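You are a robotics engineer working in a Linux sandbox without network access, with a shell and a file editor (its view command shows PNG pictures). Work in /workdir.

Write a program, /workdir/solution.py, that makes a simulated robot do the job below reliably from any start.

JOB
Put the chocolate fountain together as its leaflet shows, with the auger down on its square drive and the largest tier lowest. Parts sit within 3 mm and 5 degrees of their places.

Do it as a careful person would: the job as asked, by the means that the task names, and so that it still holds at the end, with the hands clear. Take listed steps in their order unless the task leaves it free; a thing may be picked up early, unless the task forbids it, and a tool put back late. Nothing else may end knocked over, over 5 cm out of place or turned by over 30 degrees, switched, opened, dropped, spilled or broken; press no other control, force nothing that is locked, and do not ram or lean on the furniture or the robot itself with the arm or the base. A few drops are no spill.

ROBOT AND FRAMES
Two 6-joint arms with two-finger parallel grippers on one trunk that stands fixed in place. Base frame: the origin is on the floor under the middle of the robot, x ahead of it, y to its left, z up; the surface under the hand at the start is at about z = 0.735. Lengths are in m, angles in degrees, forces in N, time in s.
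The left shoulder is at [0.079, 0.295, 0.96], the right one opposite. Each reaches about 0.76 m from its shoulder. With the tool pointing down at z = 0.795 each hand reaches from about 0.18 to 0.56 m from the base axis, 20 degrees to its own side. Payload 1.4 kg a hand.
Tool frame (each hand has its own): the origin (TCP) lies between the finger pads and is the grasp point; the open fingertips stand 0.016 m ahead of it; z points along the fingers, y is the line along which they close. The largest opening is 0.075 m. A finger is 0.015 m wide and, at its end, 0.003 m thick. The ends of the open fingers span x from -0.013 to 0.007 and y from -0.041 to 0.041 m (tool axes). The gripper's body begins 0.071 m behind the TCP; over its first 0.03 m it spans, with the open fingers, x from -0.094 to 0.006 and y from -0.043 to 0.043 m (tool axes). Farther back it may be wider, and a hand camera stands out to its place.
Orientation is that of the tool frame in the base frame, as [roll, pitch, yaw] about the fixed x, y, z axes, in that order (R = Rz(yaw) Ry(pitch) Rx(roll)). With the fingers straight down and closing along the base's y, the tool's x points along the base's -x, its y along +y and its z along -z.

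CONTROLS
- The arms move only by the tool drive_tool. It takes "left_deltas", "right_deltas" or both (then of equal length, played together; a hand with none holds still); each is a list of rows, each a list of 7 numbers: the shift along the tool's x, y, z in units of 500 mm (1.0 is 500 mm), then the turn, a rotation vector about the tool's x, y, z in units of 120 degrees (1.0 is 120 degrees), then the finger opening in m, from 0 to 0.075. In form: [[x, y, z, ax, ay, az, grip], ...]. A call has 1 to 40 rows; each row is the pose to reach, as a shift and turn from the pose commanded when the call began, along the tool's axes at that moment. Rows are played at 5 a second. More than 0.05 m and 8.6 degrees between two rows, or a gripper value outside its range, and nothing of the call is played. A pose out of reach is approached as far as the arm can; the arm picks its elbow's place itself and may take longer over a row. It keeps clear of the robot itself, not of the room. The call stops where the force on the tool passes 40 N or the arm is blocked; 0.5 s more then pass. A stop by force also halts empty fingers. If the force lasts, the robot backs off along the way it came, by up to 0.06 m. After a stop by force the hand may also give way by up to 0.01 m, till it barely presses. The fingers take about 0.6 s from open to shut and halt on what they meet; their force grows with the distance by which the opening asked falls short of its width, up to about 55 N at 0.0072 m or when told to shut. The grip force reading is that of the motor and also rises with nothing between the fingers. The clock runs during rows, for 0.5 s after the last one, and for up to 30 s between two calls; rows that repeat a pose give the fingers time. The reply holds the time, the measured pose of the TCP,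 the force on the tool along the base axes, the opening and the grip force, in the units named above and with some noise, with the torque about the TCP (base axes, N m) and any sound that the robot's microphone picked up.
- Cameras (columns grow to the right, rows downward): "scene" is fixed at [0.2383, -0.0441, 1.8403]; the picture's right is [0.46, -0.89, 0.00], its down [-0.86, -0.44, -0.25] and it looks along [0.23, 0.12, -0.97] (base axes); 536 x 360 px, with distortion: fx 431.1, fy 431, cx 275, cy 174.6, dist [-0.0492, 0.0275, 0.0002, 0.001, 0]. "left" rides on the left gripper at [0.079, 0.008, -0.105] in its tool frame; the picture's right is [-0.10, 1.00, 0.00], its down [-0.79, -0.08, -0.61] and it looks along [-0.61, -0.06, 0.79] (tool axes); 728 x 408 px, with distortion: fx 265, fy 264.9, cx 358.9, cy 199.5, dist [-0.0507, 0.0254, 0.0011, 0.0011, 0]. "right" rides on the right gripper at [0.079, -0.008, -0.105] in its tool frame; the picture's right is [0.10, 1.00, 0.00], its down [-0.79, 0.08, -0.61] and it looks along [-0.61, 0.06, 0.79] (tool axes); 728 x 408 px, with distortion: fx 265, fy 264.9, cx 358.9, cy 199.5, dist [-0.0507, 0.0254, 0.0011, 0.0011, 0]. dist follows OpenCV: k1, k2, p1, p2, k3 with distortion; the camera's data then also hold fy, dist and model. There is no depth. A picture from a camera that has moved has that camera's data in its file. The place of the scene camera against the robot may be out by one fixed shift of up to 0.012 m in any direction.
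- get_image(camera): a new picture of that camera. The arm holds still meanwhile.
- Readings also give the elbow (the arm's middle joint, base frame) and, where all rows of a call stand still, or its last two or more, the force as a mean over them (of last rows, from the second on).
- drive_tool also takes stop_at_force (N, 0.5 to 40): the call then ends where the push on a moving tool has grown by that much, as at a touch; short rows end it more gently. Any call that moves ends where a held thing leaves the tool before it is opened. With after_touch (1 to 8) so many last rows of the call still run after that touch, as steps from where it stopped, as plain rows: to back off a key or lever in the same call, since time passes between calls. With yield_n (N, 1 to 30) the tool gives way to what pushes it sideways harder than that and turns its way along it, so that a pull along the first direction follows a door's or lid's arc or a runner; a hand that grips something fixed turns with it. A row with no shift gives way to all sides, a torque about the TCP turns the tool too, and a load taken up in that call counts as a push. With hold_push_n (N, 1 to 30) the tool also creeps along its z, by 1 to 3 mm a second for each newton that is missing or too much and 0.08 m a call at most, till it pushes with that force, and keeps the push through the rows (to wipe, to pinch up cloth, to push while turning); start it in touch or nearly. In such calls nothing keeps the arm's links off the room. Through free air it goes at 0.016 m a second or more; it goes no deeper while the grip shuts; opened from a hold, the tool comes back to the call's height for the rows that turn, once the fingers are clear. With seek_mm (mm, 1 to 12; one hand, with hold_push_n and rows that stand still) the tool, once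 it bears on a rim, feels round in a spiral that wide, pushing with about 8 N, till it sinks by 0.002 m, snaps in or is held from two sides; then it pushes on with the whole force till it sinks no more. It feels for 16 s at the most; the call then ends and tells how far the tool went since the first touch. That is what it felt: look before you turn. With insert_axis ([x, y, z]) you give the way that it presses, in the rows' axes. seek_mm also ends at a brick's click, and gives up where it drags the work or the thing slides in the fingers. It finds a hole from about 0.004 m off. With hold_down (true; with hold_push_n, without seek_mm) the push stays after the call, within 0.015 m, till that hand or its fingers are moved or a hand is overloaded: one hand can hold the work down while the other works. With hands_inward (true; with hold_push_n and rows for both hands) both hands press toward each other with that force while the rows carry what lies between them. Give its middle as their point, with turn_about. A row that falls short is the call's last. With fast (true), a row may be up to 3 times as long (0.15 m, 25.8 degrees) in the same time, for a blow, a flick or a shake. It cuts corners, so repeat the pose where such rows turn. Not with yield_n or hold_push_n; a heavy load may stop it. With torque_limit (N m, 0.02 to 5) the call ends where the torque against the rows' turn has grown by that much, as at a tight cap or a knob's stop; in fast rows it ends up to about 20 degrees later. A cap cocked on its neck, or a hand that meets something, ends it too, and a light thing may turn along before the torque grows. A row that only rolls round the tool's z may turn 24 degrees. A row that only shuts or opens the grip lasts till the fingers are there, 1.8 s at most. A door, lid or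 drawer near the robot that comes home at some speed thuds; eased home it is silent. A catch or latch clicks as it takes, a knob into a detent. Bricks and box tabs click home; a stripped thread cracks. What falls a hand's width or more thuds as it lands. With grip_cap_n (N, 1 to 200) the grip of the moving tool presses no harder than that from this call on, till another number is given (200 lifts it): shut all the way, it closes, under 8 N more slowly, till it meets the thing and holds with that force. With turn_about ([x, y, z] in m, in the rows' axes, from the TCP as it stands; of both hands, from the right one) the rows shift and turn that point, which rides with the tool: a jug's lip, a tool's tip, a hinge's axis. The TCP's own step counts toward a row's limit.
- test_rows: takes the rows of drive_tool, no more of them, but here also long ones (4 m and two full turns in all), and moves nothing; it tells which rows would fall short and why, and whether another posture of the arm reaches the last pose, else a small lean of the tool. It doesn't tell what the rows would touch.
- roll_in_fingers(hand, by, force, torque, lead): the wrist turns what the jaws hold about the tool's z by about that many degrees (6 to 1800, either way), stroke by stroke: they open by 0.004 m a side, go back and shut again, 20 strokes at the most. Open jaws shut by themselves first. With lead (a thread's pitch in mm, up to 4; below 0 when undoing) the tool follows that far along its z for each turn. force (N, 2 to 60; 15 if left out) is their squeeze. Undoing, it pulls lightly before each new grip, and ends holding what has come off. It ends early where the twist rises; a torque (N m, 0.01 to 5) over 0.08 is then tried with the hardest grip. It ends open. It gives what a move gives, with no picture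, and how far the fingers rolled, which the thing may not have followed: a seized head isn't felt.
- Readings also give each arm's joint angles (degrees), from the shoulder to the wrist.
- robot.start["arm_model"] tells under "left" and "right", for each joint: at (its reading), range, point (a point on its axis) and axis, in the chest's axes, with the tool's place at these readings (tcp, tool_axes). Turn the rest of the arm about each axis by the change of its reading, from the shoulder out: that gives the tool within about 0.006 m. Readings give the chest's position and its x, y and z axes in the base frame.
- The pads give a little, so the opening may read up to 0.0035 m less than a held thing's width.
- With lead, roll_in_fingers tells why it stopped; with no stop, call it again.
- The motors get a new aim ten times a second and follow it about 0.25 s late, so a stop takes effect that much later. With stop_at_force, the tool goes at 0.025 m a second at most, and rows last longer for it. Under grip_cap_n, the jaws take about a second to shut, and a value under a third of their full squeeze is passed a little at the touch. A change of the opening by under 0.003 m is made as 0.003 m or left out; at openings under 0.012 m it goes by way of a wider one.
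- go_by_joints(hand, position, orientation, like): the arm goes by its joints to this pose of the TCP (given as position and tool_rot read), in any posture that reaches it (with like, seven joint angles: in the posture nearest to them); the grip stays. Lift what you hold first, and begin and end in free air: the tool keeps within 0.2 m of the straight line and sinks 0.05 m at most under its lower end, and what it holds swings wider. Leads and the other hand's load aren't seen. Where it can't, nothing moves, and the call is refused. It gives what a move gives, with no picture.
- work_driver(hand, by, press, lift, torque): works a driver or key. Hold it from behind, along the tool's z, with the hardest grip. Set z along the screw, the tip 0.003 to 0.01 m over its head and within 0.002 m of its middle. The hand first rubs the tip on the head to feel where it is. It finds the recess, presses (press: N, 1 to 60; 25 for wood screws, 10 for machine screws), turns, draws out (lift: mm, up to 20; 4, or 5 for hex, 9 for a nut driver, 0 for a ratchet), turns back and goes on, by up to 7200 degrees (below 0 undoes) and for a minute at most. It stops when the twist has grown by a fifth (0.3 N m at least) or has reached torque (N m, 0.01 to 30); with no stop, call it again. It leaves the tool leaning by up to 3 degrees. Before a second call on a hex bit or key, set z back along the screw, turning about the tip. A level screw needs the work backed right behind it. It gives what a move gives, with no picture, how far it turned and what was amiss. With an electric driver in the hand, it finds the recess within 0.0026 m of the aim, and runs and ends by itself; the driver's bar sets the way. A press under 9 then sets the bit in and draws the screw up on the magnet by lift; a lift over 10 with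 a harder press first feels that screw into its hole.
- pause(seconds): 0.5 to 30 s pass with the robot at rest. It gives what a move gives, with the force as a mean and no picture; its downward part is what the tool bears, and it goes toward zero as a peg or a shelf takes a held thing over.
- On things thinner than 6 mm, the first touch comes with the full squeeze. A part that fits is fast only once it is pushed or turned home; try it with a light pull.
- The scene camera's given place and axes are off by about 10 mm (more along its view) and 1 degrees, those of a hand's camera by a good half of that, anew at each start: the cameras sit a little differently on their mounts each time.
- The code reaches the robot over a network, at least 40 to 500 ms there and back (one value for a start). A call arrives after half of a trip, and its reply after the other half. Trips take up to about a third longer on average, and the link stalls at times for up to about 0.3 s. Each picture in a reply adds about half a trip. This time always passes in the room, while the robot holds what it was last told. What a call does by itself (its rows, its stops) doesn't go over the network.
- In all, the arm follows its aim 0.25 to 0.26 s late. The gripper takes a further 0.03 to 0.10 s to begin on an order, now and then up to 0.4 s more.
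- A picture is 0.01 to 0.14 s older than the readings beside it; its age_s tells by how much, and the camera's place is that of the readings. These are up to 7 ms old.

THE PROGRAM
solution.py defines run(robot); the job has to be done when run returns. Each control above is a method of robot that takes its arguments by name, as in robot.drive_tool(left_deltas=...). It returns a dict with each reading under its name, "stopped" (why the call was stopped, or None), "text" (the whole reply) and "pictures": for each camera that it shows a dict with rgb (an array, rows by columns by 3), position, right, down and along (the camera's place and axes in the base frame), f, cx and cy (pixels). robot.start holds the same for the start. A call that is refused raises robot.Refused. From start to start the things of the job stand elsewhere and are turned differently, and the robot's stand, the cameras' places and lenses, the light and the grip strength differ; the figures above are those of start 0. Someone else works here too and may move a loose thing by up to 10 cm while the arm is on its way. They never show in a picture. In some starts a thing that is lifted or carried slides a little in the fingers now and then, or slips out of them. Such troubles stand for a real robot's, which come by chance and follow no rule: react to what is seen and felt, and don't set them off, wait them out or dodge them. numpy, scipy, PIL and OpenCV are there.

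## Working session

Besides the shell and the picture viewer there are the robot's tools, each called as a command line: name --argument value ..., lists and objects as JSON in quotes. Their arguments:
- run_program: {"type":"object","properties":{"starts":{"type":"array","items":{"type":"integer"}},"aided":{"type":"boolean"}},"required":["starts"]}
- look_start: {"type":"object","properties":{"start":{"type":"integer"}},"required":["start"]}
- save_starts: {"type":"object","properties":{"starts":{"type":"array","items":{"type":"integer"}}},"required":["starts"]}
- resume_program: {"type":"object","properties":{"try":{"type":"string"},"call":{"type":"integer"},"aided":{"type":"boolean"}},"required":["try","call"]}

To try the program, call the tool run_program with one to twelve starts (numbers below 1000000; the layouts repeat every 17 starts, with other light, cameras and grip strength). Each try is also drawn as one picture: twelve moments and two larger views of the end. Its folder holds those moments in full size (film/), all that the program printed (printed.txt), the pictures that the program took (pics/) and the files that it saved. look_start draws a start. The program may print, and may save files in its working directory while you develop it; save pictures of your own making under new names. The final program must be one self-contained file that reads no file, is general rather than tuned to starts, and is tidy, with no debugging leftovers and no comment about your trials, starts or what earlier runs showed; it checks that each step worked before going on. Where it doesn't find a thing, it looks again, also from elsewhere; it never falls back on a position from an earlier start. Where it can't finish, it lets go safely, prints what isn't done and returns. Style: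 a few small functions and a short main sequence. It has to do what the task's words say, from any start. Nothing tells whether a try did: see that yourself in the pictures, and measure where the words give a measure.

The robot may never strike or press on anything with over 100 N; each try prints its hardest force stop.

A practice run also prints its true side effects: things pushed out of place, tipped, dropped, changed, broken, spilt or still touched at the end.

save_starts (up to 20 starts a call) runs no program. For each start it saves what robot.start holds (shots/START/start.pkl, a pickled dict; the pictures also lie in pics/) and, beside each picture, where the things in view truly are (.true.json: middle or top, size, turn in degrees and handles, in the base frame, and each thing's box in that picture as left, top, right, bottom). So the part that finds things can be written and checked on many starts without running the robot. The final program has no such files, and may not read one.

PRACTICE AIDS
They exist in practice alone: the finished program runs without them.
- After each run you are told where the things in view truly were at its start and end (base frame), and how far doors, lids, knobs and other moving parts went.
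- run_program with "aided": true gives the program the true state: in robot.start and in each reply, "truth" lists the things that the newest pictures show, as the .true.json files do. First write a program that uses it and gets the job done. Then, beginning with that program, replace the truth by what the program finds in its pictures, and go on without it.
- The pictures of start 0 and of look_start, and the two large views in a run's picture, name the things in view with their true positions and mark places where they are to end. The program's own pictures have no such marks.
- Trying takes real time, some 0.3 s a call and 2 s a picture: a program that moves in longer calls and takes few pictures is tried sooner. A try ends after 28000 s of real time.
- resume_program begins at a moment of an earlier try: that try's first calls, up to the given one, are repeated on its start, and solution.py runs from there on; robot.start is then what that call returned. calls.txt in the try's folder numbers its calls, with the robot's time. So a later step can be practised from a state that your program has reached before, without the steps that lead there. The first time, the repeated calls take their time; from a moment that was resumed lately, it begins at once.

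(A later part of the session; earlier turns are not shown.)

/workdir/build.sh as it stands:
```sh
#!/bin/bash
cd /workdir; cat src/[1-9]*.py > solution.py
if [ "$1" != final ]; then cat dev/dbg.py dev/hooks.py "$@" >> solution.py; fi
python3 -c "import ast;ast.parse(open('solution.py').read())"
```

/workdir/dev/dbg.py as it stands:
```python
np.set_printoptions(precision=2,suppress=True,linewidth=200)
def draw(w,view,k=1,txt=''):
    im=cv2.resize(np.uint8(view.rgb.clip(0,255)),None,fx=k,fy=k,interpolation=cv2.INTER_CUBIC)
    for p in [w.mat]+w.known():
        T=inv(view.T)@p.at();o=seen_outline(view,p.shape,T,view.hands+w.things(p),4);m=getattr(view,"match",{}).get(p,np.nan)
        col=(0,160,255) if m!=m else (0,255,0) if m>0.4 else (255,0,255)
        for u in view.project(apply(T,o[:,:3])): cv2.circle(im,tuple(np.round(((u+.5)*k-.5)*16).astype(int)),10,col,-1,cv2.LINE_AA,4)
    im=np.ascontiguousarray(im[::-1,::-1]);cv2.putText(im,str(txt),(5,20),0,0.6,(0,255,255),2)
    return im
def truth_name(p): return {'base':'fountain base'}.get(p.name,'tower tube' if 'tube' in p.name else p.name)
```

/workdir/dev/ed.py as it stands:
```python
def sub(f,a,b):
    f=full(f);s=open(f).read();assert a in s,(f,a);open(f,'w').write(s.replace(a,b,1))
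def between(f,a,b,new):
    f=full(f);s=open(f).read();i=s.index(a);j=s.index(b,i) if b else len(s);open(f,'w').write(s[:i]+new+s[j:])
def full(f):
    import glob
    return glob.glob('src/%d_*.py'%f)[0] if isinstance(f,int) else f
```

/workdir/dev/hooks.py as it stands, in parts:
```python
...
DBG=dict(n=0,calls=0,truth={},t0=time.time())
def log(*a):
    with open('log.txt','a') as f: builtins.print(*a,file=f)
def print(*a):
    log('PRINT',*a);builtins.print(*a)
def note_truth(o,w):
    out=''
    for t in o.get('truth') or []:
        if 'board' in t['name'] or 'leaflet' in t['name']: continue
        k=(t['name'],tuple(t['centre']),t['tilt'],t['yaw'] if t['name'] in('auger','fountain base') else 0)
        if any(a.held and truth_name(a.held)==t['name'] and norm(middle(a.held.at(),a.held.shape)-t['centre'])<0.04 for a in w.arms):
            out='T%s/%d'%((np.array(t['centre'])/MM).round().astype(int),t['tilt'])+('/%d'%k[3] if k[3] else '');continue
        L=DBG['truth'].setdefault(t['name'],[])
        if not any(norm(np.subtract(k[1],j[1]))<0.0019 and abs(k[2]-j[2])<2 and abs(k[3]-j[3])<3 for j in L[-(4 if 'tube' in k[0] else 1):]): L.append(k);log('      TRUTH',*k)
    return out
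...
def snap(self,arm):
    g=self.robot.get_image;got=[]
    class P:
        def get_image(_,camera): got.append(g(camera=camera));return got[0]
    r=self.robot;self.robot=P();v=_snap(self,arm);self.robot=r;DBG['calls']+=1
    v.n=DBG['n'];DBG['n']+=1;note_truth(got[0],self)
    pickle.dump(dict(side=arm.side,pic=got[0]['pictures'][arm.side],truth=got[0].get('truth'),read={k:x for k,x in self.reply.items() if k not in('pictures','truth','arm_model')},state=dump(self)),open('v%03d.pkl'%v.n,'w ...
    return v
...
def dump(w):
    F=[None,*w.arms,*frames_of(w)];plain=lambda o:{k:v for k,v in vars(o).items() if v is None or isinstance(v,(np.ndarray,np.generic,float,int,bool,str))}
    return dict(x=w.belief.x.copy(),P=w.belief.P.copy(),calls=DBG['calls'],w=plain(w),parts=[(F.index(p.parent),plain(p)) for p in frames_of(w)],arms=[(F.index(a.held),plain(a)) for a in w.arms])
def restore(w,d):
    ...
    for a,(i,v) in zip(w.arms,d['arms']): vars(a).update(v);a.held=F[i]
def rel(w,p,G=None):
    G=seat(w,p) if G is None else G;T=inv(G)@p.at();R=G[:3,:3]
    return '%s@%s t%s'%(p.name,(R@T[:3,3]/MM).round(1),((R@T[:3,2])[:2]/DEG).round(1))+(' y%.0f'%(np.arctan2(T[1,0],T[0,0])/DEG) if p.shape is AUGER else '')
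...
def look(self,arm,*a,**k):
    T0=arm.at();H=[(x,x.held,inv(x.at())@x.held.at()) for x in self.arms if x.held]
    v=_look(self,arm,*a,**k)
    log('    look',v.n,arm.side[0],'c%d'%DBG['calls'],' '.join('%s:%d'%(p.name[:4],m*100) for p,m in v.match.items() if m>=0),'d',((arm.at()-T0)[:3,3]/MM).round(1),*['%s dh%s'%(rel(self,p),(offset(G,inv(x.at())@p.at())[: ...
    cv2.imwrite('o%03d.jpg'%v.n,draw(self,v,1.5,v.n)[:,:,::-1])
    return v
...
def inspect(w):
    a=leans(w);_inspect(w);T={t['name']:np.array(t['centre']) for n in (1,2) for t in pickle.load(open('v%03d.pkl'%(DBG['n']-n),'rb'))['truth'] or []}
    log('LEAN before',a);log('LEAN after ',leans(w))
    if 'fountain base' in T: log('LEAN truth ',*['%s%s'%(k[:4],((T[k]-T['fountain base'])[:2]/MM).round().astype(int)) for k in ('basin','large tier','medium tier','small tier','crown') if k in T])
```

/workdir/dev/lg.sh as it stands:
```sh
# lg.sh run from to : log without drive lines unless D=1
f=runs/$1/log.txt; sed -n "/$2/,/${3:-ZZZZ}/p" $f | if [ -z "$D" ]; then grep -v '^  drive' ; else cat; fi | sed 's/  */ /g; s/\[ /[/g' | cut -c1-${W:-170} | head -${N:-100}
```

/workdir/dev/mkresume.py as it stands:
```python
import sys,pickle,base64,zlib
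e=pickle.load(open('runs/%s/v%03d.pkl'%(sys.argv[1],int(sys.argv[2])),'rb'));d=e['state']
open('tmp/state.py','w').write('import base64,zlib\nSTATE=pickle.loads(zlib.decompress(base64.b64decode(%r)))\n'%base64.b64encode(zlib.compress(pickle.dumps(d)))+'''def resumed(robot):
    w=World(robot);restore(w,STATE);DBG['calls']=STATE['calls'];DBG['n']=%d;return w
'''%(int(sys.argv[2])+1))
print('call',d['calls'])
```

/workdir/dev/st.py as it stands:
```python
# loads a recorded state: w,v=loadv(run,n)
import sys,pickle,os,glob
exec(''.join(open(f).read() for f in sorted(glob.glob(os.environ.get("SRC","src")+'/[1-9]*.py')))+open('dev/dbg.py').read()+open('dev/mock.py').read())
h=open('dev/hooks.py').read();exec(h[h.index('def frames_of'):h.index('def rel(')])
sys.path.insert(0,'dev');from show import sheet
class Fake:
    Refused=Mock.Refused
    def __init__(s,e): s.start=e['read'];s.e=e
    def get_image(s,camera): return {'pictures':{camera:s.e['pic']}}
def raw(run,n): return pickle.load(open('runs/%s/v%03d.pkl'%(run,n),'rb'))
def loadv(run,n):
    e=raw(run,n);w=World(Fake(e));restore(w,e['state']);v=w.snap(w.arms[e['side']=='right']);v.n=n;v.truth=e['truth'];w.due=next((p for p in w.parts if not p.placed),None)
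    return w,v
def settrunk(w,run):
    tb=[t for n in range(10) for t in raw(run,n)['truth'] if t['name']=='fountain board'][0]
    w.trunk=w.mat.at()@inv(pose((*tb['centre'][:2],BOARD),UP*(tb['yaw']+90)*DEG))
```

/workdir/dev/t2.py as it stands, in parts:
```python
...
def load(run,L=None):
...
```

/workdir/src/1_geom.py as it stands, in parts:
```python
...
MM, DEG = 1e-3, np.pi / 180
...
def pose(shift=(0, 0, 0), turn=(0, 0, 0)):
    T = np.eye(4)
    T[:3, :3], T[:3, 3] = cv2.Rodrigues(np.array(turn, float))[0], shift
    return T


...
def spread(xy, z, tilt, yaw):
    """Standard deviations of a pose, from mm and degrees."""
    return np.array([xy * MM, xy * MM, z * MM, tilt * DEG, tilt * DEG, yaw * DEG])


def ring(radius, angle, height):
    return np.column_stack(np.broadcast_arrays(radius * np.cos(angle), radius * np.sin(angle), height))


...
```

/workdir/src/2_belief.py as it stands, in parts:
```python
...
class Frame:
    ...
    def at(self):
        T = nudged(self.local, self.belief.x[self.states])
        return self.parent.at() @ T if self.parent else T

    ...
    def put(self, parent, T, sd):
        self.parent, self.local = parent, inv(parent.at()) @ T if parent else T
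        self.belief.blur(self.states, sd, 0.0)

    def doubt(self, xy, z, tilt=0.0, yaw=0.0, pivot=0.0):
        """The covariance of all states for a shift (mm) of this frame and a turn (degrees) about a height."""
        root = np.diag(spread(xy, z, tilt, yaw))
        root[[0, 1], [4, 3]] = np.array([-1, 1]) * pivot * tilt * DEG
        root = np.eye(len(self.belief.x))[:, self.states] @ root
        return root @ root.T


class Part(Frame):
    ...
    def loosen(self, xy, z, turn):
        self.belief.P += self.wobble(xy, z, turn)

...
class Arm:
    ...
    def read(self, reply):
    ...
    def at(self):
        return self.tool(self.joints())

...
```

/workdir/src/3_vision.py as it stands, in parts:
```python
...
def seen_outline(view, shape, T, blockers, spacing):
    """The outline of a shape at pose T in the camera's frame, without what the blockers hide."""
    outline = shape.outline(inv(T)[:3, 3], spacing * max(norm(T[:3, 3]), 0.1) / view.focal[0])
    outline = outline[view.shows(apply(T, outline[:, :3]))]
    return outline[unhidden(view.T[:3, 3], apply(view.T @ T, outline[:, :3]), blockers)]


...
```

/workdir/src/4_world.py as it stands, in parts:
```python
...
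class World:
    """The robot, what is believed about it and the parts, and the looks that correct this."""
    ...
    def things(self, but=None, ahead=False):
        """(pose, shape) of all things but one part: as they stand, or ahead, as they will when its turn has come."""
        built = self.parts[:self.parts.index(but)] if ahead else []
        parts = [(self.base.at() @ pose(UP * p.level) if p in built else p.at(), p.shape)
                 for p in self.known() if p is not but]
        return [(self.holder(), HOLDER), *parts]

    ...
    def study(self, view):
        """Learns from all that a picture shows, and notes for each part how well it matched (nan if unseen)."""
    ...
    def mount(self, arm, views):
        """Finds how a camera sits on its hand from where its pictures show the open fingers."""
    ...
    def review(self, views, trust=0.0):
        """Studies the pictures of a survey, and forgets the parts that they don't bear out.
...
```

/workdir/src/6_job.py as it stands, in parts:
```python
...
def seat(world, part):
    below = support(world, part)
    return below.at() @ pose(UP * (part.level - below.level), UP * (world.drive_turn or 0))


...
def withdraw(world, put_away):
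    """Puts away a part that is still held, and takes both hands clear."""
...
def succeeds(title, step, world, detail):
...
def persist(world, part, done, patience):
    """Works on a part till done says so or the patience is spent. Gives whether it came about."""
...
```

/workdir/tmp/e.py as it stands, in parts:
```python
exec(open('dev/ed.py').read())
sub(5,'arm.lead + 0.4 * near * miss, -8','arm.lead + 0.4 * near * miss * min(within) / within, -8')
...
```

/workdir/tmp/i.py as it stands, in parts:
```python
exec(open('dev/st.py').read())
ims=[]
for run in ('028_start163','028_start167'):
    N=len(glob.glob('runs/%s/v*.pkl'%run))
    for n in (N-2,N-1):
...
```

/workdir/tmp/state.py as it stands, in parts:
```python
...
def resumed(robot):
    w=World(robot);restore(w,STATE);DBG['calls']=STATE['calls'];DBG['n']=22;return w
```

View /workdir/tmp/a.png

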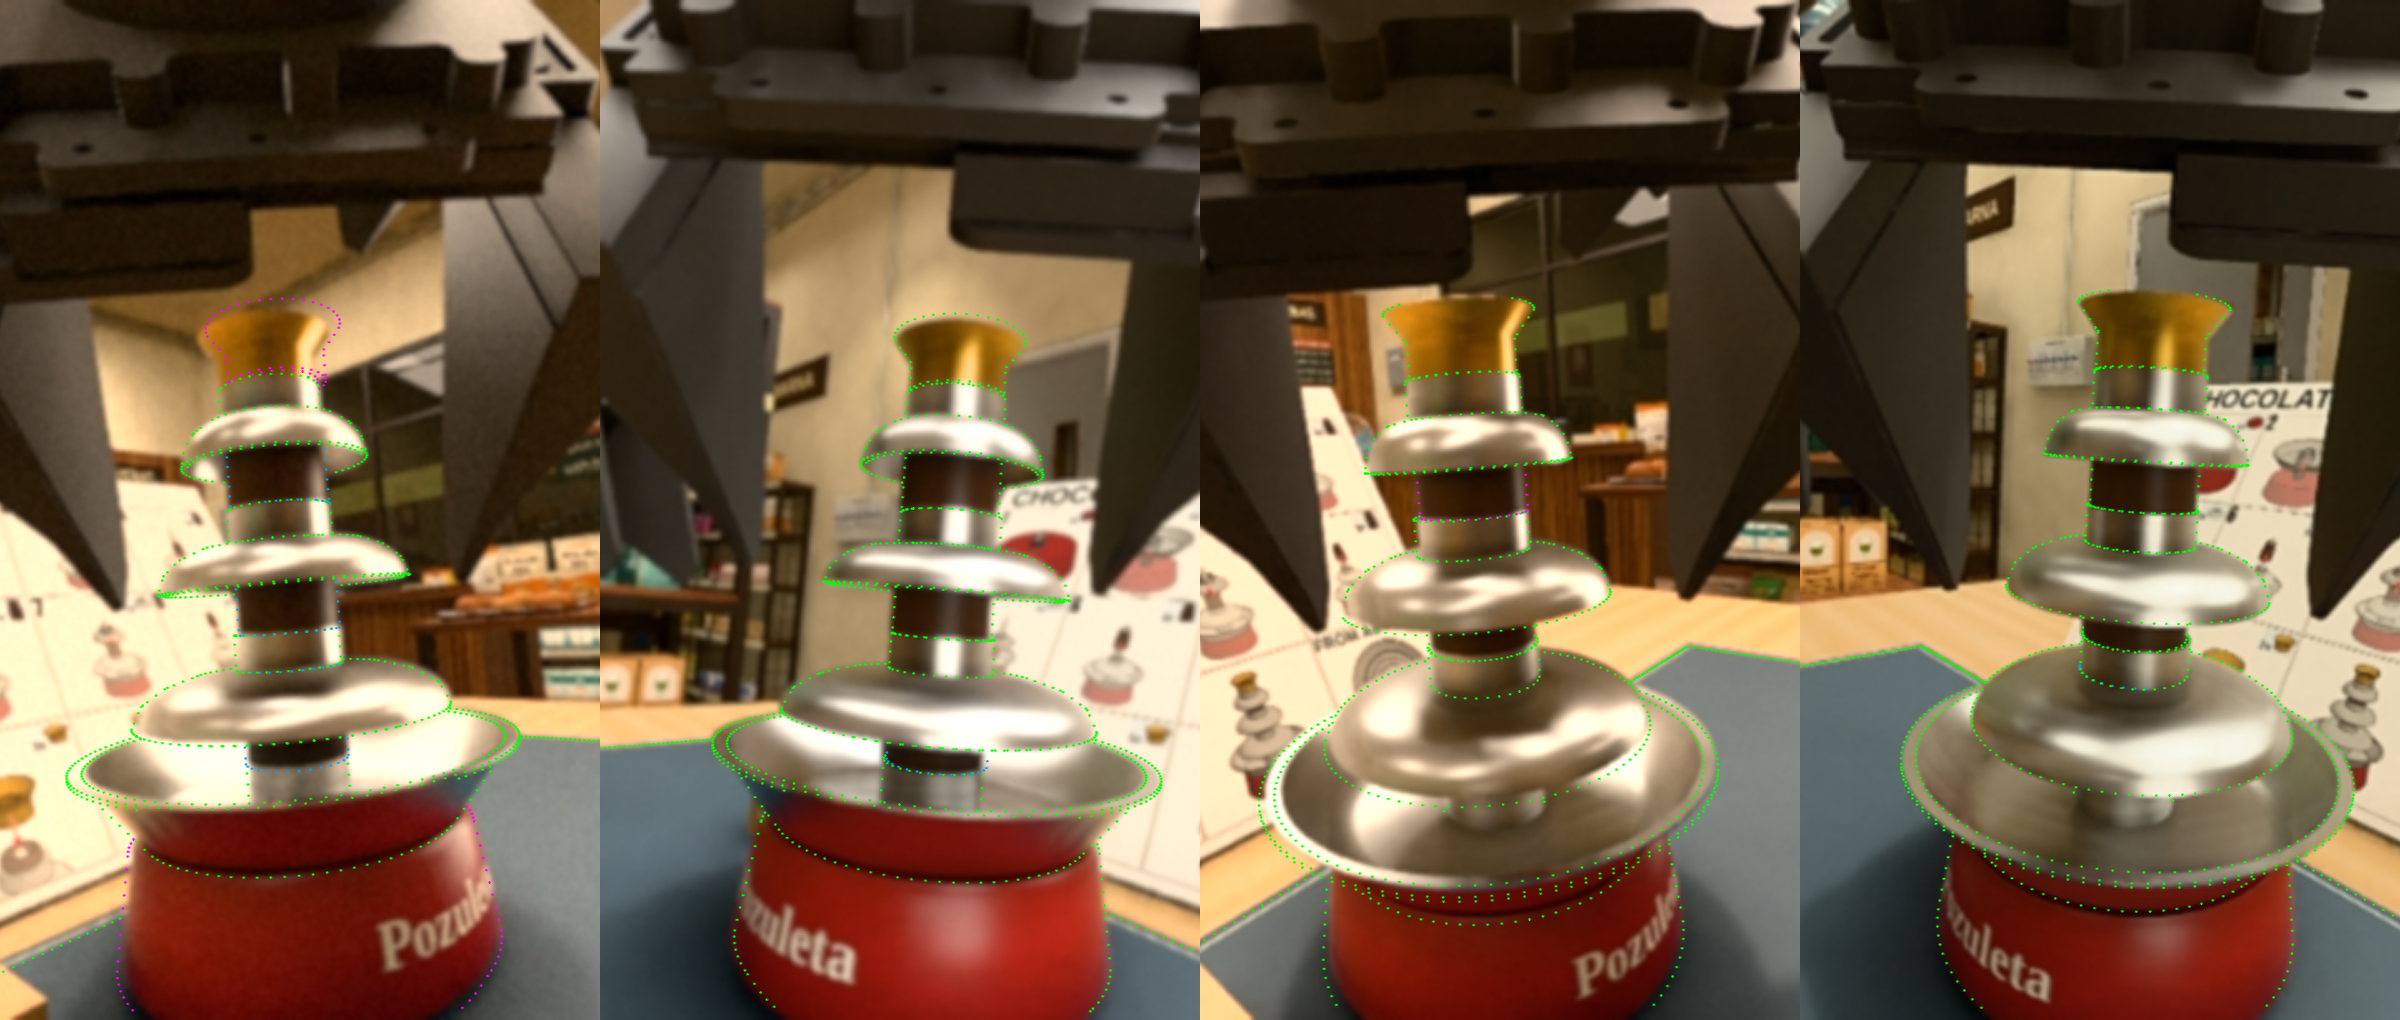

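```bash
cd /workdir && export OMP_NUM_THREADS=1 OPENBLAS_NUM_THREADS=1; cat > dev/insp.py <<'E'
exec(open('dev/st.py').read())
runs=[d[5:] for d in sorted(glob.glob('runs/02[78]_*'))]
def setup(run):
    N=len(glob.glob('runs/%s/v*.pkl'%run));L=[int(l.split()[1]) for l in open('runs/%s/log.txt'%run).read().split('LEAN before')[-2].split('\n') if l.startswith('    look')][-2:]
    w,v=loadv(run,L[0]);e=raw(run,L[1]);w.robot.e=e;x,P=w.belief.x.copy(),w.belief.P.copy();w.read(e['read']);v2=w.snap(w.arms[1]);w.read(v.reply);w.belief.x,w.belief.P=x,P
    T={t['name']:np.array(t['centre']) for t in v.truth+e['truth']}
    return w,[v,v2],T
def level(w,sd=1.5):
    c=w.parts[-1];c.put(None,pose((*c.at()[:2,3],seat(w,c)[2,3])),spread(sd,1,0.3,0))
def A(w,V): [w.study(v) for v in V]
def B(w,V): w.parts[-1].loosen(0,2,0);A(w,V)
def C(w,V): w.parts[-1].loosen(0,2,0);w.review(V);w.review(V,1.0)
def D(w,V): level(w);w.review(V);w.review(V,1.0)
def E(w,V):
    for a in w.arms: w.belief.P+=a.camera.doubt(2,2,0.4,0.4)
    C(w,V)
def F(w,V): w.base.loosen(1.5,0,0);C(w,V)
def G(w,V): w.base.loosen(1.5,0,0);B(w,V)
def H(w,V): w.base.loosen(1.5,0,0);E(w,V)
for name in sys.argv[1]:
    err=[];m=[]
    for run in runs:
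        w,V,T=setup(run);globals()[name](w,V)
        err.append([((p.at()-w.base.at())[:2,3]-(T[p.name]-T['fountain base'])[:2])/MM for p in (w.basin,w.parts[6],w.parts[8],w.parts[9])]);m.append([v.match[w.parts[9]] for v in V])
    err=np.array(err);print(name,'mean',err.mean(0).round(1).tolist(),'rms',np.sqrt((err**2).sum(2).mean(0)).round(2),'crown',norm(err[:,3],axis=1).round(1),'minmatch',np.sort(np.ravel(m))[:3],np.isnan(m).sum(),flush=True)
E
(timeout 560 python3 dev/insp.py ABCD > tmp/o1.txt 2>&1 & timeout 560 python3 dev/insp.py EFGH > tmp/o2.txt 2>&1; wait); cat tmp/o1.txt tmp/o2.txt
```

```text
A mean [[-0.3, -0.4], [-0.6, -0.6], [-0.1, -0.8], [-0.9, 0.3]] rms [1.71 1.49 1.41 5.64] crown [ 1.2 10.7  4.7  0.9  1.   1.7  3.3  3.  13.1  8.8  1.5  0.9  5.3  1.8] minmatch [0.15 0.2  0.2 ] 0
B mean [[-0.2, -0.4], [-0.6, -0.7], [-0.1, -0.9], [-0.1, 0.7]] rms [1.7  1.5  1.56 5.93] crown [ 4.7 10.5  4.8  2.2  1.1  1.7  6.8  7.9 11.4  6.9  1.7  3.1  5.4  1.6] minmatch [0.28 0.32 0.37] 0
C mean [[-0.7, -0.9], [-0.8, -1.1], [-0.3, -1.1], [-0.2, 0.0]] rms [2.34 2.08 2.08 5.03] crown [ 1.3  7.9  6.1  2.1  1.5  1.5  2.2  6.7 10.5  7.5  1.7  1.3  4.4  1.9] minmatch [0.26 0.28 0.53] 0
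D mean [[-0.8, -1.0], [-0.7, -1.1], [-0.1, -1.1], [-0.4, -0.2]] rms [2.47 1.99 2.05 5.28] crown [ 0.8  8.1  6.3  2.   1.3  0.8  7.   5.9 11.3  7.   1.8  1.6  3.7  0.5] minmatch [0.21 0.26 0.52] 0
E mean [[0.3, -0.2], [0.2, -0.7], [0.6, -0.2], [0.8, -0.1]] rms [1.01 0.98 1.11 1.63] crown [2.  4.3 1.5 1.1 1.2 0.7 0.9 1.7 0.8 0.5 1.3 0.8 0.9 1.2] minmatch [0.47 0.53 0.66] 0
F mean [[0.4, -0.1], [0.2, -0.6], [0.4, -0.3], [-0.0, 0.5]] rms [1.22 1.44 2.3  5.81] crown [ 3.5 11.   2.7  1.   0.8  0.3  9.   7.2 11.5  7.   1.6  1.2  2.9  2.3] minmatch [0.27 0.28 0.32] 0
G mean [[-0.1, -0.5], [0.0, -0.6], [0.3, -0.1], [-0.3, 0.9]] rms [1.07 1.01 1.65 5.67] crown [ 4.9 10.9  2.3  1.3  2.4  0.3  6.8  6.5 11.3  7.5  1.7  1.   3.7  2.5] minmatch [0.16 0.29 0.33] 0
H mean [[0.2, -0.3], [0.2, -0.6], [0.7, -0.5], [0.8, -0.2]] rms [0.79 1.08 1.06 1.82] crown [5.2 0.8 1.9 1.  1.4 0.4 1.  1.7 0.8 1.2 1.6 0.8 0.9 1.3] minmatch [0.53 0.61 0.63] 1
```

```bash
cd /workdir && export OMP_NUM_THREADS=1 OPENBLAS_NUM_THREADS=1; python3 - <<'E'
exec(open('dev/ed.py').read())
sub('dev/hooks.py',"calls=DBG['calls'],w=plain(w),","calls=DBG['calls'],cams=[a.camera.local for a in w.arms],w=plain(w),")
sub('dev/hooks.py',"def rel(w,p,G=None):","    for a,T in zip(w.arms,d['cams']): a.camera.local=T\ndef rel(w,p,G=None):")
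sub('dev/st.py',"def raw(run,n): return pickle.load(open('runs/%s/v%03d.pkl'%(run,n),'rb'))","""def raw0(run,n): return pickle.load(open('runs/%s/v%03d.pkl'%(run,n),'rb'))
def cams(run):
    f='runs/%s/cams.npy'%run
    if not os.path.exists(f):
        w=World(Fake(raw0(run,0)));V=[]
        for n in range(10):
            e=w.robot.e=raw0(run,n);w.read(e['read']);V.append(w.snap(w.arms[e['side']=='right']))
        for a in w.arms: w.mount(a,[v for v in V if v.arm is a])
        np.save(f,[a.camera.local for a in w.arms])
    return list(np.load(f))
def raw(run,n):
    e=raw0(run,n)
    if 'cams' not in e['state']: e['state']['cams']=cams(run)
    return e""")
E
python3 -c "
exec(open('dev/st.py').read())
for d in sorted(glob.glob('runs/02[78]_*')): cams(d[5:])"
(timeout 500 python3 dev/insp.py ABCD > tmp/o1.txt 2>&1 & timeout 500 python3 dev/insp.py EFGH > tmp/o2.txt 2>&1; wait); cat tmp/o1.txt tmp/o2.txt
```

```text
A mean [[-0.1, -0.4], [-0.2, -0.8], [0.2, -0.6], [-0.2, -0.5]] rms [0.74 1.03 0.91 1.13] crown [0.8 1.6 1.3 0.2 0.9 0.2 1.8 1.5 0.3 0.9 2.1 0.8 0.2 0.3] minmatch [0.43 0.7  0.73] 1
B mean [[-0.1, -0.4], [-0.2, -0.8], [0.2, -0.6], [0.0, -0.7]] rms [0.74 1.03 0.91 1.12] crown [0.8 1.7 1.4 0.2 0.8 0.2 1.6 1.3 0.3 0.8 2.2 0.7 0.4 1. ] minmatch [0.52 0.56 0.65] 0
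C mean [[-0.0, -0.4], [-0.0, -0.7], [0.4, -0.5], [0.3, -0.5]] rms [0.74 1.   0.91 1.12] crown [0.7 1.6 2.1 0.1 1.1 0.2 1.3 1.4 0.4 0.6 1.7 0.7 0.6 1.1] minmatch [0.53 0.64 0.69] 0
D mean [[0.0, -0.4], [-0.0, -0.7], [0.4, -0.5], [0.3, -0.6]] rms [0.74 1.   0.91 1.13] crown [0.8 1.3 1.7 0.8 1.2 0.2 1.3 1.3 0.3 0.7 2.3 0.8 0.6 0.8] minmatch [0.59 0.62 0.67] 7
E mean [[0.1, -0.4], [0.1, -0.7], [0.6, -0.5], [0.4, -0.6]] rms [0.76 0.98 0.99 1.12] crown [0.6 1.5 1.5 0.5 1.2 0.3 1.7 1.7 0.7 0.5 1.4 0.7 0.8 1.2] minmatch [0.69 0.72 0.72] 1
F mean [[0.2, -0.4], [0.2, -0.7], [0.6, -0.5], [0.5, -0.5]] rms [0.79 1.   1.05 1.1 ] crown [0.6 1.6 1.7 0.6 1.4 0.3 0.8 1.5 0.7 0.8 1.3 0.7 0.8 1.3] minmatch [0.53 0.57 0.67] 1
G mean [[0.1, -0.4], [0.0, -0.7], [0.4, -0.6], [0.3, -0.7]] rms [0.73 1.   0.95 1.14] crown [0.6 1.7 1.7 1.1 1.2 0.2 1.  1.4 0.3 0.7 1.9 0.7 0.6 1.2] minmatch [0.5  0.54 0.55] 1
H mean [[0.2, -0.4], [0.2, -0.7], [0.7, -0.5], [0.8, -0.5]] rms [0.78 0.98 1.06 1.38] crown [0.6 1.5 2.9 1.9 1.4 0.4 0.9 1.6 0.8 0.5 1.5 0.8 0.9 1.4] minmatch [0.53 0.59 0.65] 0
```

```bash
cd /workdir && export OMP_NUM_THREADS=1 OPENBLAS_NUM_THREADS=1; python3 - <<'E'
exec(open('dev/ed.py').read())
sub('dev/mkresume.py',"e=pickle.load(open('runs/%s/v%03d.pkl'%(sys.argv[1],int(sys.argv[2])),'rb'));","exec(open('dev/st.py').read());e=raw(sys.argv[1],int(sys.argv[2]));")
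E
cat > dev/shove.py <<'E'
CAP=2000
BIAS=np.zeros(3)
_track=track
def track(w,p,h): return pose(BIAS)@_track(w,p,h)
_seated=seated
def seated(w,p): return False if BIAS.any() else _seated(w,p)
def run(robot):
    w=resumed(robot);c=w.due=w.parts[-1];w.look(w.arms[1])
    for a in (90,180,270,0):
        log('SHOVE',a);BIAS[:]=ring(5*MM,a*DEG,0)[0];c.placed=False;c.put(None,c.at(),spread(1,1,1,0))
        succeeds('shove',advance,w,c);BIAS[:]=0
        log('RESULT',persist(w,c,seated,6))
    withdraw(w,carry)
E
python3 dev/mkresume.py 028_start167 135 && ./build.sh tmp/state.py dev/shove.py
```

```text
call 393
```

resume_program --try "028_start167" --call 393 --aided true

```text
start 167: the program ran to its end; ended at 885 s after 104 calls; force stops 0; side effects: none; picture: runs/029_start167/film.png
truly, at the start (base frame, m): fountain base middle [0.384, 0.014, 0.787], turned -90.0 degrees; tower tube middle [0.251, 0.391, 0.777], turned 165.0 degrees; basin middle [0.443, 0.342, 0.763], turned -177.0 degrees; tower tube middle [0.263, 0.012, 0.777], turned -116.0 degrees; auger middle [0.414, 0.139, 0.833], turned -90.0 degrees; medium tier middle [0.234, -0.161, 0.763], turned -27.0 degrees; large tier middle [0.476, -0.281, 0.763], turned -94.0 degrees; tower tube middle [0.202, 0.132, 0.777], turned 65.0 degrees; crown middle [0.418, -0.126, 0.759], turned -90.0 degrees; small tier middle [0.26, -0.356, 0.763], turned 124.0 degrees; fountain board middle [0.324, 0.015, 0.753], turned -90.0 degrees; fountain leaflet middle [0.644, 0.065, 0.868], turned -90.0 degrees
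truly, at the end (base frame, m): fountain base middle [0.384, 0.015, 0.787], turned -90.0 degrees; tower tube middle [0.383, 0.015, 0.949], turned 17.0 degrees; basin middle [0.384, 0.015, 0.813], turned 113.0 degrees; medium tier middle [0.383, 0.015, 0.903], turned -86.0 degrees; large tier middle [0.384, 0.015, 0.853], turned -92.0 degrees; tower tube middle [0.383, 0.015, 0.899], turned 5.0 degrees; crown middle [0.383, 0.015, 0.981], turned -72.0 degrees; small tier middle [0.384, 0.015, 0.953], turned -97.0 degrees
```

```bash
cd /workdir && cp bak/final021.py solution.py; d=$(ls -d runs/* | tail -1); echo $d; grep "LEAN after\|LEAN truth\|PICK crown\|SHOVE\|RESULT\|PRINT\|SET_DOWN" $d/log.txt | cut -c1-120
```

```text
runs/029_start167
SHOVE 90
PICK crown c394 rt1320
SET_DOWN left  c402 rt1344
LEAN after  basi[0.1,-0.3] larg[0.9,-0.6] medi[0.4,0.3] smal[0.7,0.6] crow[0.6,0.1]
LEAN truth  basi[0 0] larg[0 0] medi[1 1] smal[1 1] crow[1 2]
RESULT True
SHOVE 180
PICK crown c420 rt1438
SET_DOWN left  c428 rt1462
LEAN after  basi[1.0,0.2] larg[1.3,0.1] medi[0.3,0.6] smal[-0.0,0.6] crow[0.5,0.7]
LEAN truth  basi[0 0] larg[0 0] medi[-1  1] smal[-1  1] crow[-1  1]
RESULT True
SHOVE 270
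PICK crown c446 rt1563
SET_DOWN left  c454 rt1582
LEAN after  basi[0.7,0.2] larg[1.0,-0.0] medi[-0.2,0.2] smal[-0.2,-0.1] crow[0.2,-0.5]
LEAN truth  basi[0 0] larg[0 0] medi[-1  0] smal[-1  0] crow[-1  0]
RESULT True
SHOVE 0
PICK crown c471 rt1665
SET_DOWN left  c480 rt1686
LEAN after  basi[0.5,0.3] larg[0.9,-0.1] medi[-0.4,0.0] smal[0.1,-0.1] crow[0.1,-0.6]
LEAN truth  basi[0 0] larg[0 0] medi[-1  0] smal[0 0] crow[-1  0]
RESULT True
```

```bash
cd /workdir; cmp solution.py bak/final021.py && echo same; D=1 N=75 W=170 bash dev/lg.sh 029_start167 "^SHOVE 270" | grep -v "LEAN\|PLAN"
```

```text
same
SHOVE 270
PICK crown c446 rt1563
 = plan ('left', 'tilts', [50, 50], 'q', [array([38., -2., 115., 18., 79., -8.]), array([37., -1., 115., 18., 77., -11.])], 'cost 1.4', '')
 drive r t811/1569 [299 -440 1059] e [-1.3 -0.3 -1.2] L [0. 0. 0.] F [-1 1 -1] g75.0/0 
 drive l t813/1572 [375 31 1059] e [-1.5 1.8 5.4] L [0. 0. 0.] F [1 0 0] g75.0/0 
 look 161 l c449 smal:78 crow:82 mat:100 d [-0. 0.3 -0.1]
 drive l t816/1575 [376 30 1009] e [0. 0.4 3.5] L [0. 0. 0.] F [1 -1 0] g75.0/0 
 look 162 l c451 smal:81 crow:86 mat:99 d [-0.1 0.1 -0.4]
 drive l t819/1579 [376 30 995] e [0. 0.2 1.2] L [0. 0. 0.] F [-1 0 0] g75.0/0 
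 drive l t820/1581 [376 30 995] e L [0. 0. 0.] F [0 0 0] g54.4/52 
 look 163 l c454 medi:94 uppe:83 smal:78 crow:77 mat:100 d [-0.5 -0.1 -0.1] crown@[-0.3 0.3 0.5] t[-0.4 1. ] dh[0.2 -0.5 0.3 -0.9 -0.2]
SET_DOWN left c454 rt1582
 drive r t824/1595 [319 -100 1036] e [0.3 1.3 -0. ] L [0. 0. 0.] F [1 0 0] g75.0/0 T[383 16 981]/0 
 look 164 l c456 medi:93 uppe:82 smal:78 crow:75 mat:100 d [-0. 0. 0.] crown@[-0.4 0.3 0.6] t[-0.5 1. ] dh[-0. 0.1 0. -0. -0.1]
 look 165 r c457 medi:88 uppe:94 smal:91 crow:89 d [0.4 -0.7 -0.1] crown@[-0. -0.3 0.3] t[-0.5 1.1] dh[0.2 -0.6 -0.1 -0. 0. ]
DESCEND left c457 rt1600
 drive l t827/1615 [376 27 995] e [0. 2.6 0.2] L [0. 0. 0.] F [-1 1 -1] g54.0/51 crown@[-0.3 -3.1 0.6] t[0.3 0.6] T[384 13 981]/0 
 TRUTH tower tube (0.383, 0.013, 0.949) 1 0
 TRUTH tower tube (0.384, 0.015, 0.849) 1 0
 TRUTH medium tier (0.383, 0.014, 0.903) 1 0
 TRUTH tower tube (0.383, 0.014, 0.899) 1 0
 TRUTH small tier (0.384, 0.013, 0.953) 1 0
 drive l t829/1627 [376 26 995] e [0.2 1.5 0.4] L [0. -1. -0.] F [0 1 0] g54.0/51 crown@[0. -4.1 0.7] t[0.1 0.4] T[384 12 981]/0 
 drive l t832/1639 [376 25 995] e [-0.2 0.9 0.3] L [-0.1 -1.6 -0.1] F [-1 0 -1] g54.0/50 crown@[-0.4 -4.6 0.6] t[0.1 0.3] T[383 11 982]/0 
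 look 166 l c461 medi:51 uppe:35 smal:69 crow:73 mat:98 d [0.1 0.2 -0.3] crown@[-0.5 -1.8 0.4] t[-0.1 0.6] dh[-0.1 -0.1 -0. -0.2 -0.1]
 look 167 r c462 medi:93 uppe:86 smal:77 crow:86 d [-0. -0.1 -0.1] crown@[0.2 -2.5 0.4] t[-0.1 0.6] dh[0.1 -0.2 0. -0. -0. ]
 TRUTH tower tube (0.383, 0.015, 0.949) 0 0
 TRUTH small tier (0.383, 0.015, 0.953) 0 0
 drive l t834/1651 [376 25 995] e L [-0.1 -1.6 -0.1] F [0 0 0] g75.0/0 
 look 168 l c464 medi:78 uppe:73 smal:71 crow:77 mat:100 d [-1. -1.9 0.7]
 drive l t837/1655 [374 24 1076] e [-0.7 0.1 -0.1] L [-0.1 -1.6 -0.1] F [0 0 -1] g75.0/0 
 look 169 l c466 crow:75 mat:100 d [0.1 0.6 -0.1]
 look 170 r c467 medi:89 uppe:100 smal:88 crow:84 d [0.2 -0.1 0.1]
 drive l t840/1660 [290 104 926] e [0.5 -0.8 3.6] L [0. 0. 0.] F [-1 0 1] g75.0/0 
 look 171 l c469 base:85 basi:85 larg:80 midd:89 medi:82 uppe:84 smal:95 mat:99 d [-0.1 0.3 -0.4]
 drive r t843/1664 [292 -64 928] e [-0.4 0.4 2.8] L [0. 0. 0.] F [0 2 1] g75.0/0 
 look 172 r c471 base:100 basi:79 larg:84 midd:87 medi:84 uppe:91 smal:95 crow:100 mat:99 d [-0.4 -0.1 -0.5]
 = set_down crown@[0.6 -0.6 0.2] t[-0.3 0.8]
RESULT True
SHOVE 0
PICK crown c471 rt1665
 = plan ('left', 'tilts', [50, 50], 'q', [array([40., -2., 116., 17., 86., -2.]), array([37., -1., 115., 18., 77., -10.])], 'cost 1.5', '')
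 drive r t848/1671 [299 -440 1062] e [-1.2 0.2 2.1] L [0. 0. 0.] F [-2 3 -3] g75.0/0 
 drive l t851/1673 [377 28 1050] e [1.3 0.7 -2.7] L [0. 0. 0.] F [2 -1 2] g75.0/0 
 look 173 l c474 smal:81 crow:81 mat:100 d [-0. 0.6 -0.6]
 drive l t854/1676 [374 29 1006] e [-0.7 1.3 0.4] L [0. 0. 0.] F [0 0 0] g75.0/0 
 look 174 l c476 medi:82 uppe:76 smal:75 crow:83 mat:100 d [0.2 -0.2 0.6]
 drive l t856/1679 [374 29 995] e [-0.9 1.1 1.8] L [0. 0. 0.] F [0 0 -1] g75.0/0 
 drive l t858/1681 [375 28 994] e [0.4 0.1 0.4] L [0.3 -0.4 -0.5] F [0 0 1] g75.0/0 
 drive l t860/1685 [375 28 994] e L [0.3 -0.4 -0.5] F [0 0 0] g55.2/52 
 look 175 l c480 medi:84 uppe:88 smal:75 crow:75 mat:100 d [-0.6 -0.1 -0.6] crown@[-0.7 0.7 0.5] t[-0.7 0.9] dh[0.7 0.3 0.8 -0.9 -0.6]
SET_DOWN left c480 rt1686
 drive r t864/1701 [321 -100 1035] e [1.4 2.3 -1.7] L [0. 0. 0.] F [1 1 0] g75.0/0 T[383 15 981]/0 
 look 176 l c482 medi:86 uppe:84 smal:74 crow:77 mat:100 d [-0. -0. -0.] crown@[-0.7 0.7 0.6] t[-0.7 0.9] dh[-0. 0.1 0. -0. -0. ]
 look 177 r c483 medi:89 uppe:100 smal:90 crow:90 d [0.3 -0.7 0. ] crown@[0. -0.1 0.3] t[-0.6 0.9] dh[0.5 -0.7 -0.2 0. 0.1]
DESCEND left c483 rt1704
 TRUTH tower tube (0.385, 0.014, 0.949) 1 0
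 TRUTH small tier (0.385, 0.014, 0.953) 1 0
 drive l t867/1715 [379 28 993] e [-0.7 1. 0. ] L [0.3 -0.4 -0.5] F [0 0 0] g55.2/52 crown@[4.4 0.7 0.3] t[0.1 0.7] T[386 14 982]/1 
 look 178 l c485 medi:56 uppe:86 smal:71 crow:78 mat:100 d [-1.4 -1.5 -0.1] crown@[0.9 -1. 0.2] t[0.1 0.7] dh[0. 0. 0. 0. -0.]
 look 179 r c486 medi:93 smal:89 crow:81 d [-0. 0. -0.] crown@[1.4 -1.4 0. ] t[0.1 0.7] dh[0.1 -0.1 -0. 0. -0. ]
 drive l t869/1726 [379 26 994] e L [0.3 -0.4 -0.5] F [0 0 0] g75.0/0 
 look 180 l c488 medi:78 uppe:65 smal:67 crow:75 mat:100 d [1. 0.8 0.4]
 drive l t872/1730 [380 28 1074] e [1.2 1. -0.3] L [0.3 -0.4 -0.5] F [-1 0 -1] g75.0/0 
 look 181 l c490 crow:77 mat:100 d [-0.4 -0.3 0.2]
 look 182 r c491 medi:89 uppe:100 smal:89 crow:81 d [0.4 -0.3 0.2]
 drive l t875/1735 [292 105 926] e [1.2 0.2 3.1] L [0. 0. 0.] F [0 0 1] g75.0/0 
 look 183 l c493 base:87 basi:84 larg:84 midd:93 medi:81 uppe:83 smal:93 mat:99 d [-0.5 -0. 0.1]
 drive r t878/1739 [292 -62 928] e [-1.3 2.2 2.4] L [0. 0. 0.] F [0 0 0] g75.0/0 
 look 184 r c495 base:100 basi:80 larg:86 midd:89 medi:82 uppe:93 smal:93 crow:100 mat:99 d [-0.3 0.6 0.3]
```

```bash
cd /workdir && export OMP_NUM_THREADS=1 OPENBLAS_NUM_THREADS=1; cat > tmp/i.py <<'E'
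exec(open('dev/st.py').read())
for n in (171,172):
    w,v=loadv('029_start167',n);p=w.parts[-1];T=inv(v.T)@p.at()
    print(n,[len(seen_outline(v,p.shape,T,b,4)) for b in ([],v.hands,w.things(p),v.hands+w.things(p))])
E
python3 tmp/i.py; (python3 dev/vp.py 0.3 0.09 "(0.31,0.34)" > tmp/o1.txt & python3 dev/vp.py 0.42 0.09 "(0.31,0.34)" > tmp/o2.txt; wait); head -9 tmp/o1.txt; echo; cat tmp/o2.txt
```

```text
171 [97, 70, 49, 22]
172 [96, 80, 53, 37]
 0 [0.53 0.08]  | hd -45 d305 z 892 room30 wx257 ma146 ba 43 sm105 cr 37 | hd  45 d305 z 892 room39 wx265 ma155 ba 42 sm104 cr 32
 1 [0.43 0.01]  | hd -45 d280 z 969 room40 wx217 ma168 ba 31 sm115 cr 46 | hd  45 d281 z 969 room41 wx220 ma168 ba 31 sm112 cr 46
 2 [0.39 0.03]  | hd -45 d280 z 969 room33 wx171 ma168 ba 31 sm115 cr 46 | hd  45 d280 z 969 room37 wx179 ma167 ba 31 sm112 cr 46
 3 [0.39 0.03]  | hd -45 d280 z 969 room33 wx171 ma168 ba 31 sm115 cr 46 | hd  45 d280 z 969 room37 wx178 ma167 ba 31 sm112 cr 46
 4 [0.36 0.02]  | hd -45 d280 z 969 room31 wx147 ma109 ba 31 sm115 cr 46 | hd  45 d280 z 969 room33 wx154 ma107 ba 31 sm112 cr 46
 5 [ 0.43 -0.12]  | hd -45 d280 z 969 room58 wx231 ma168 ba 31 sm115 cr 46 | hd  45 d281 z 969 room36 wx220 ma168 ba 33 sm111 cr 46
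 6 [0.41 0.01]  | hd -45 d280 z 969 room36 wx191 ma150 ba 31 sm115 cr 46 | hd  45 d281 z 969 room38 wx195 ma157 ba 31 sm112 cr 46
 7 [0.39 0.03]  | hd -45 d280 z 969 room33 wx171 ma168 ba 31 sm115 cr 46 | hd  45 d280 z 969 room37 wx178 ma167 ba 31 sm112 cr 46
 8 [0.54 0.03]  | hd -45 d305 z 892 room31 wx261 ma147 ba 43 sm105 cr 37 | hd  45 d305 z 892 room34 wx265 ma154 ba 42 sm104 cr 32

 0 [0.53 0.08]  | hd -45 d280 z 969 room54 wx312 ma169 ba 32 sm115 cr 46 | hd  45 d281 z 969 room67 wx317 ma167 ba 31 sm111 cr 46
 1 [0.43 0.01]  | hd -45 d280 z 969 room40 wx217 ma168 ba 31 sm115 cr 46 | hd  45 d281 z 969 room41 wx220 ma168 ba 31 sm112 cr 46
 2 [0.39 0.03]  | hd -45 d280 z 969 room33 wx171 ma168 ba 31 sm115 cr 46 | hd  45 d280 z 969 room37 wx179 ma167 ba 31 sm112 cr 46
 3 [0.39 0.03]  | hd -45 d280 z 969 room33 wx171 ma168 ba 31 sm115 cr 46 | hd  45 d280 z 969 room37 wx178 ma167 ba 31 sm112 cr 46
 4 [0.36 0.02]  | hd -45 d280 z 969 room31 wx147 ma109 ba 31 sm115 cr 46 | hd  45 d280 z 969 room33 wx154 ma107 ba 31 sm112 cr 46
 5 [ 0.43 -0.12]  | hd -45 d280 z 969 room58 wx231 ma168 ba 31 sm115 cr 46 | hd  45 d281 z 969 room36 wx220 ma168 ba 33 sm111 cr 46
 6 [0.41 0.01]  | hd -45 d280 z 969 room36 wx191 ma150 ba 31 sm115 cr 46 | hd  45 d281 z 969 room38 wx195 ma157 ba 31 sm112 cr 46
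 7 [0.39 0.03]  | hd -45 d280 z 969 room33 wx171 ma168 ba 31 sm115 cr 46 | hd  45 d280 z 969 room37 wx178 ma167 ba 31 sm112 cr 46
 8 [0.54 0.03]  | hd -45 d280 z 969 room58 wx316 ma169 ba 31 sm115 cr 46 | hd  45 d281 z 969 room61 wx319 ma168 ba 33 sm111 cr 46
 9 [ 0.38 -0.09]  | hd -45 d280 z 969 room45 wx180 ma168 ba 31 sm115 cr 46 | hd  45 d281 z 969 room29 wx163 ma167 ba 33 sm112 cr 46
10 [ 0.48 -0.03]  | hd -45 d280 z 969 room51 wx267 ma168 ba 31 sm115 cr 46 | hd  45 d281 z 969 room47 wx266 ma167 ba 33 sm111 cr 46
11 [0.43 0.03]  | hd -45 d280 z 969 room39 wx218 ma168 ba 31 sm115 cr 46 | hd  45 d281 z 969 room43 wx223 ma168 ba 31 sm112 cr 46
12 [0.43 0.04]  | hd -45 d280 z 969 room38 wx214 ma168 ba 31 sm115 cr 46 | hd  45 d280 z 969 room45 wx222 ma168 ba 31 sm112 cr 46
13 [ 0.43 -0.01]  | hd -45 d280 z 969 room41 wx217 ma168 ba 31 sm115 cr 46 | hd  45 d281 z 969 room39 wx216 ma168 ba 32 sm112 cr 46
14 [0.38 0.01]  | hd -45 d280 z 969 room34 wx171 ma168 ba 31 sm115 cr 46 | hd  45 d280 z 969 room35 wx176 ma166 ba 31 sm112 cr 46
15 [ 0.48 -0.03]  | hd -45 d280 z 969 room52 wx269 ma168 ba 31 sm115 cr 46 | hd  45 d281 z 969 room47 wx268 ma168 ba 33 sm111 cr 46
16 [ 0.49 -0.13]  | hd -45 d280 z 969 room69 wx282 ma167 ba 31 sm115 cr 46 | hd  45 d281 z 969 room46 wx277 ma167 ba 33 sm111 cr 46
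```

```bash
cd /workdir && export OMP_NUM_THREADS=1 OPENBLAS_NUM_THREADS=1; python3 dev/vp.py 0.42 0.075 "(0.34,)"
```

```text
 0 [0.53 0.08]  | hd -45 d308 z 967 room50 wx293 ma173 ba 49 sm 89 cr 61 | hd  45 d308 z 967 room60 wx297 ma173 ba 49 sm 91 cr 62
 1 [0.43 0.01]  | hd -45 d307 z 967 room36 wx197 ma173 ba 49 sm 89 cr 61 | hd  45 d308 z 967 room36 wx200 ma173 ba 49 sm 91 cr 62
 2 [0.39 0.03]  | hd -45 d307 z 967 room29 wx151 ma172 ba 49 sm 89 cr 61 | hd  45 d308 z 967 room33 wx160 ma173 ba 49 sm 91 cr 62
 3 [0.39 0.03]  | hd -45 d307 z 967 room29 wx151 ma172 ba 49 sm 89 cr 61 | hd  45 d308 z 967 room32 wx159 ma173 ba 49 sm 91 cr 62
 4 [0.36 0.02]  | hd -45 d307 z 967 room28 wx128 ma105 ba 49 sm 89 cr 61 | hd  45 d308 z 967 room29 wx135 ma104 ba 49 sm 90 cr 62
 5 [ 0.43 -0.12]  | hd -45 d307 z 967 room52 wx212 ma172 ba 49 sm 89 cr 61 | hd  45 d308 z 967 room34 wx203 ma173 ba 49 sm 91 cr 62
 6 [0.41 0.01]  | hd -45 d307 z 967 room32 wx172 ma168 ba 49 sm 89 cr 61 | hd  45 d308 z 967 room33 wx176 ma169 ba 49 sm 91 cr 62
 7 [0.39 0.03]  | hd -45 d307 z 967 room29 wx151 ma172 ba 49 sm 89 cr 61 | hd  45 d308 z 967 room32 wx159 ma173 ba 49 sm 91 cr 62
 8 [0.54 0.03]  | hd -45 d307 z 967 room52 wx297 ma173 ba 49 sm 89 cr 61 | hd  45 d308 z 967 room55 wx299 ma173 ba 49 sm 91 cr 62
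 9 [ 0.38 -0.09]  | hd -45 d307 z 967 room40 wx162 ma112 ba 49 sm 89 cr 61 | hd  45 d308 z 967 room27 wx144 ma113 ba 49 sm 90 cr 62
10 [ 0.48 -0.03]  | hd -45 d307 z 967 room46 wx248 ma173 ba 49 sm 89 cr 61 | hd  45 d308 z 967 room42 wx246 ma173 ba 49 sm 91 cr 62
11 [0.43 0.03]  | hd -45 d307 z 967 room35 wx198 ma173 ba 49 sm 89 cr 61 | hd  45 d308 z 967 room38 wx203 ma173 ba 49 sm 91 cr 62
12 [0.43 0.04]  | hd -45 d307 z 967 room34 wx194 ma173 ba 49 sm 89 cr 61 | hd  45 d308 z 967 room40 wx203 ma173 ba 49 sm 91 cr 62
13 [ 0.43 -0.01]  | hd -45 d307 z 967 room37 wx197 ma172 ba 49 sm 89 cr 61 | hd  45 d308 z 967 room35 wx197 ma173 ba 49 sm 91 cr 62
14 [0.38 0.01]  | hd -45 d307 z 967 room30 wx151 ma173 ba 49 sm 89 cr 61 | hd  45 d308 z 967 room31 wx156 ma173 ba 49 sm 91 cr 62
15 [ 0.48 -0.03]  | hd -45 d307 z 967 room46 wx250 ma172 ba 49 sm 89 cr 61 | hd  45 d308 z 967 room42 wx248 ma173 ba 49 sm 91 cr 62
16 [ 0.49 -0.13]  | hd -45 d307 z 967 room61 wx263 ma172 ba 49 sm 89 cr 61 | hd  45 d308 z 967 room43 wx260 ma173 ba 49 sm 91 cr 62
```

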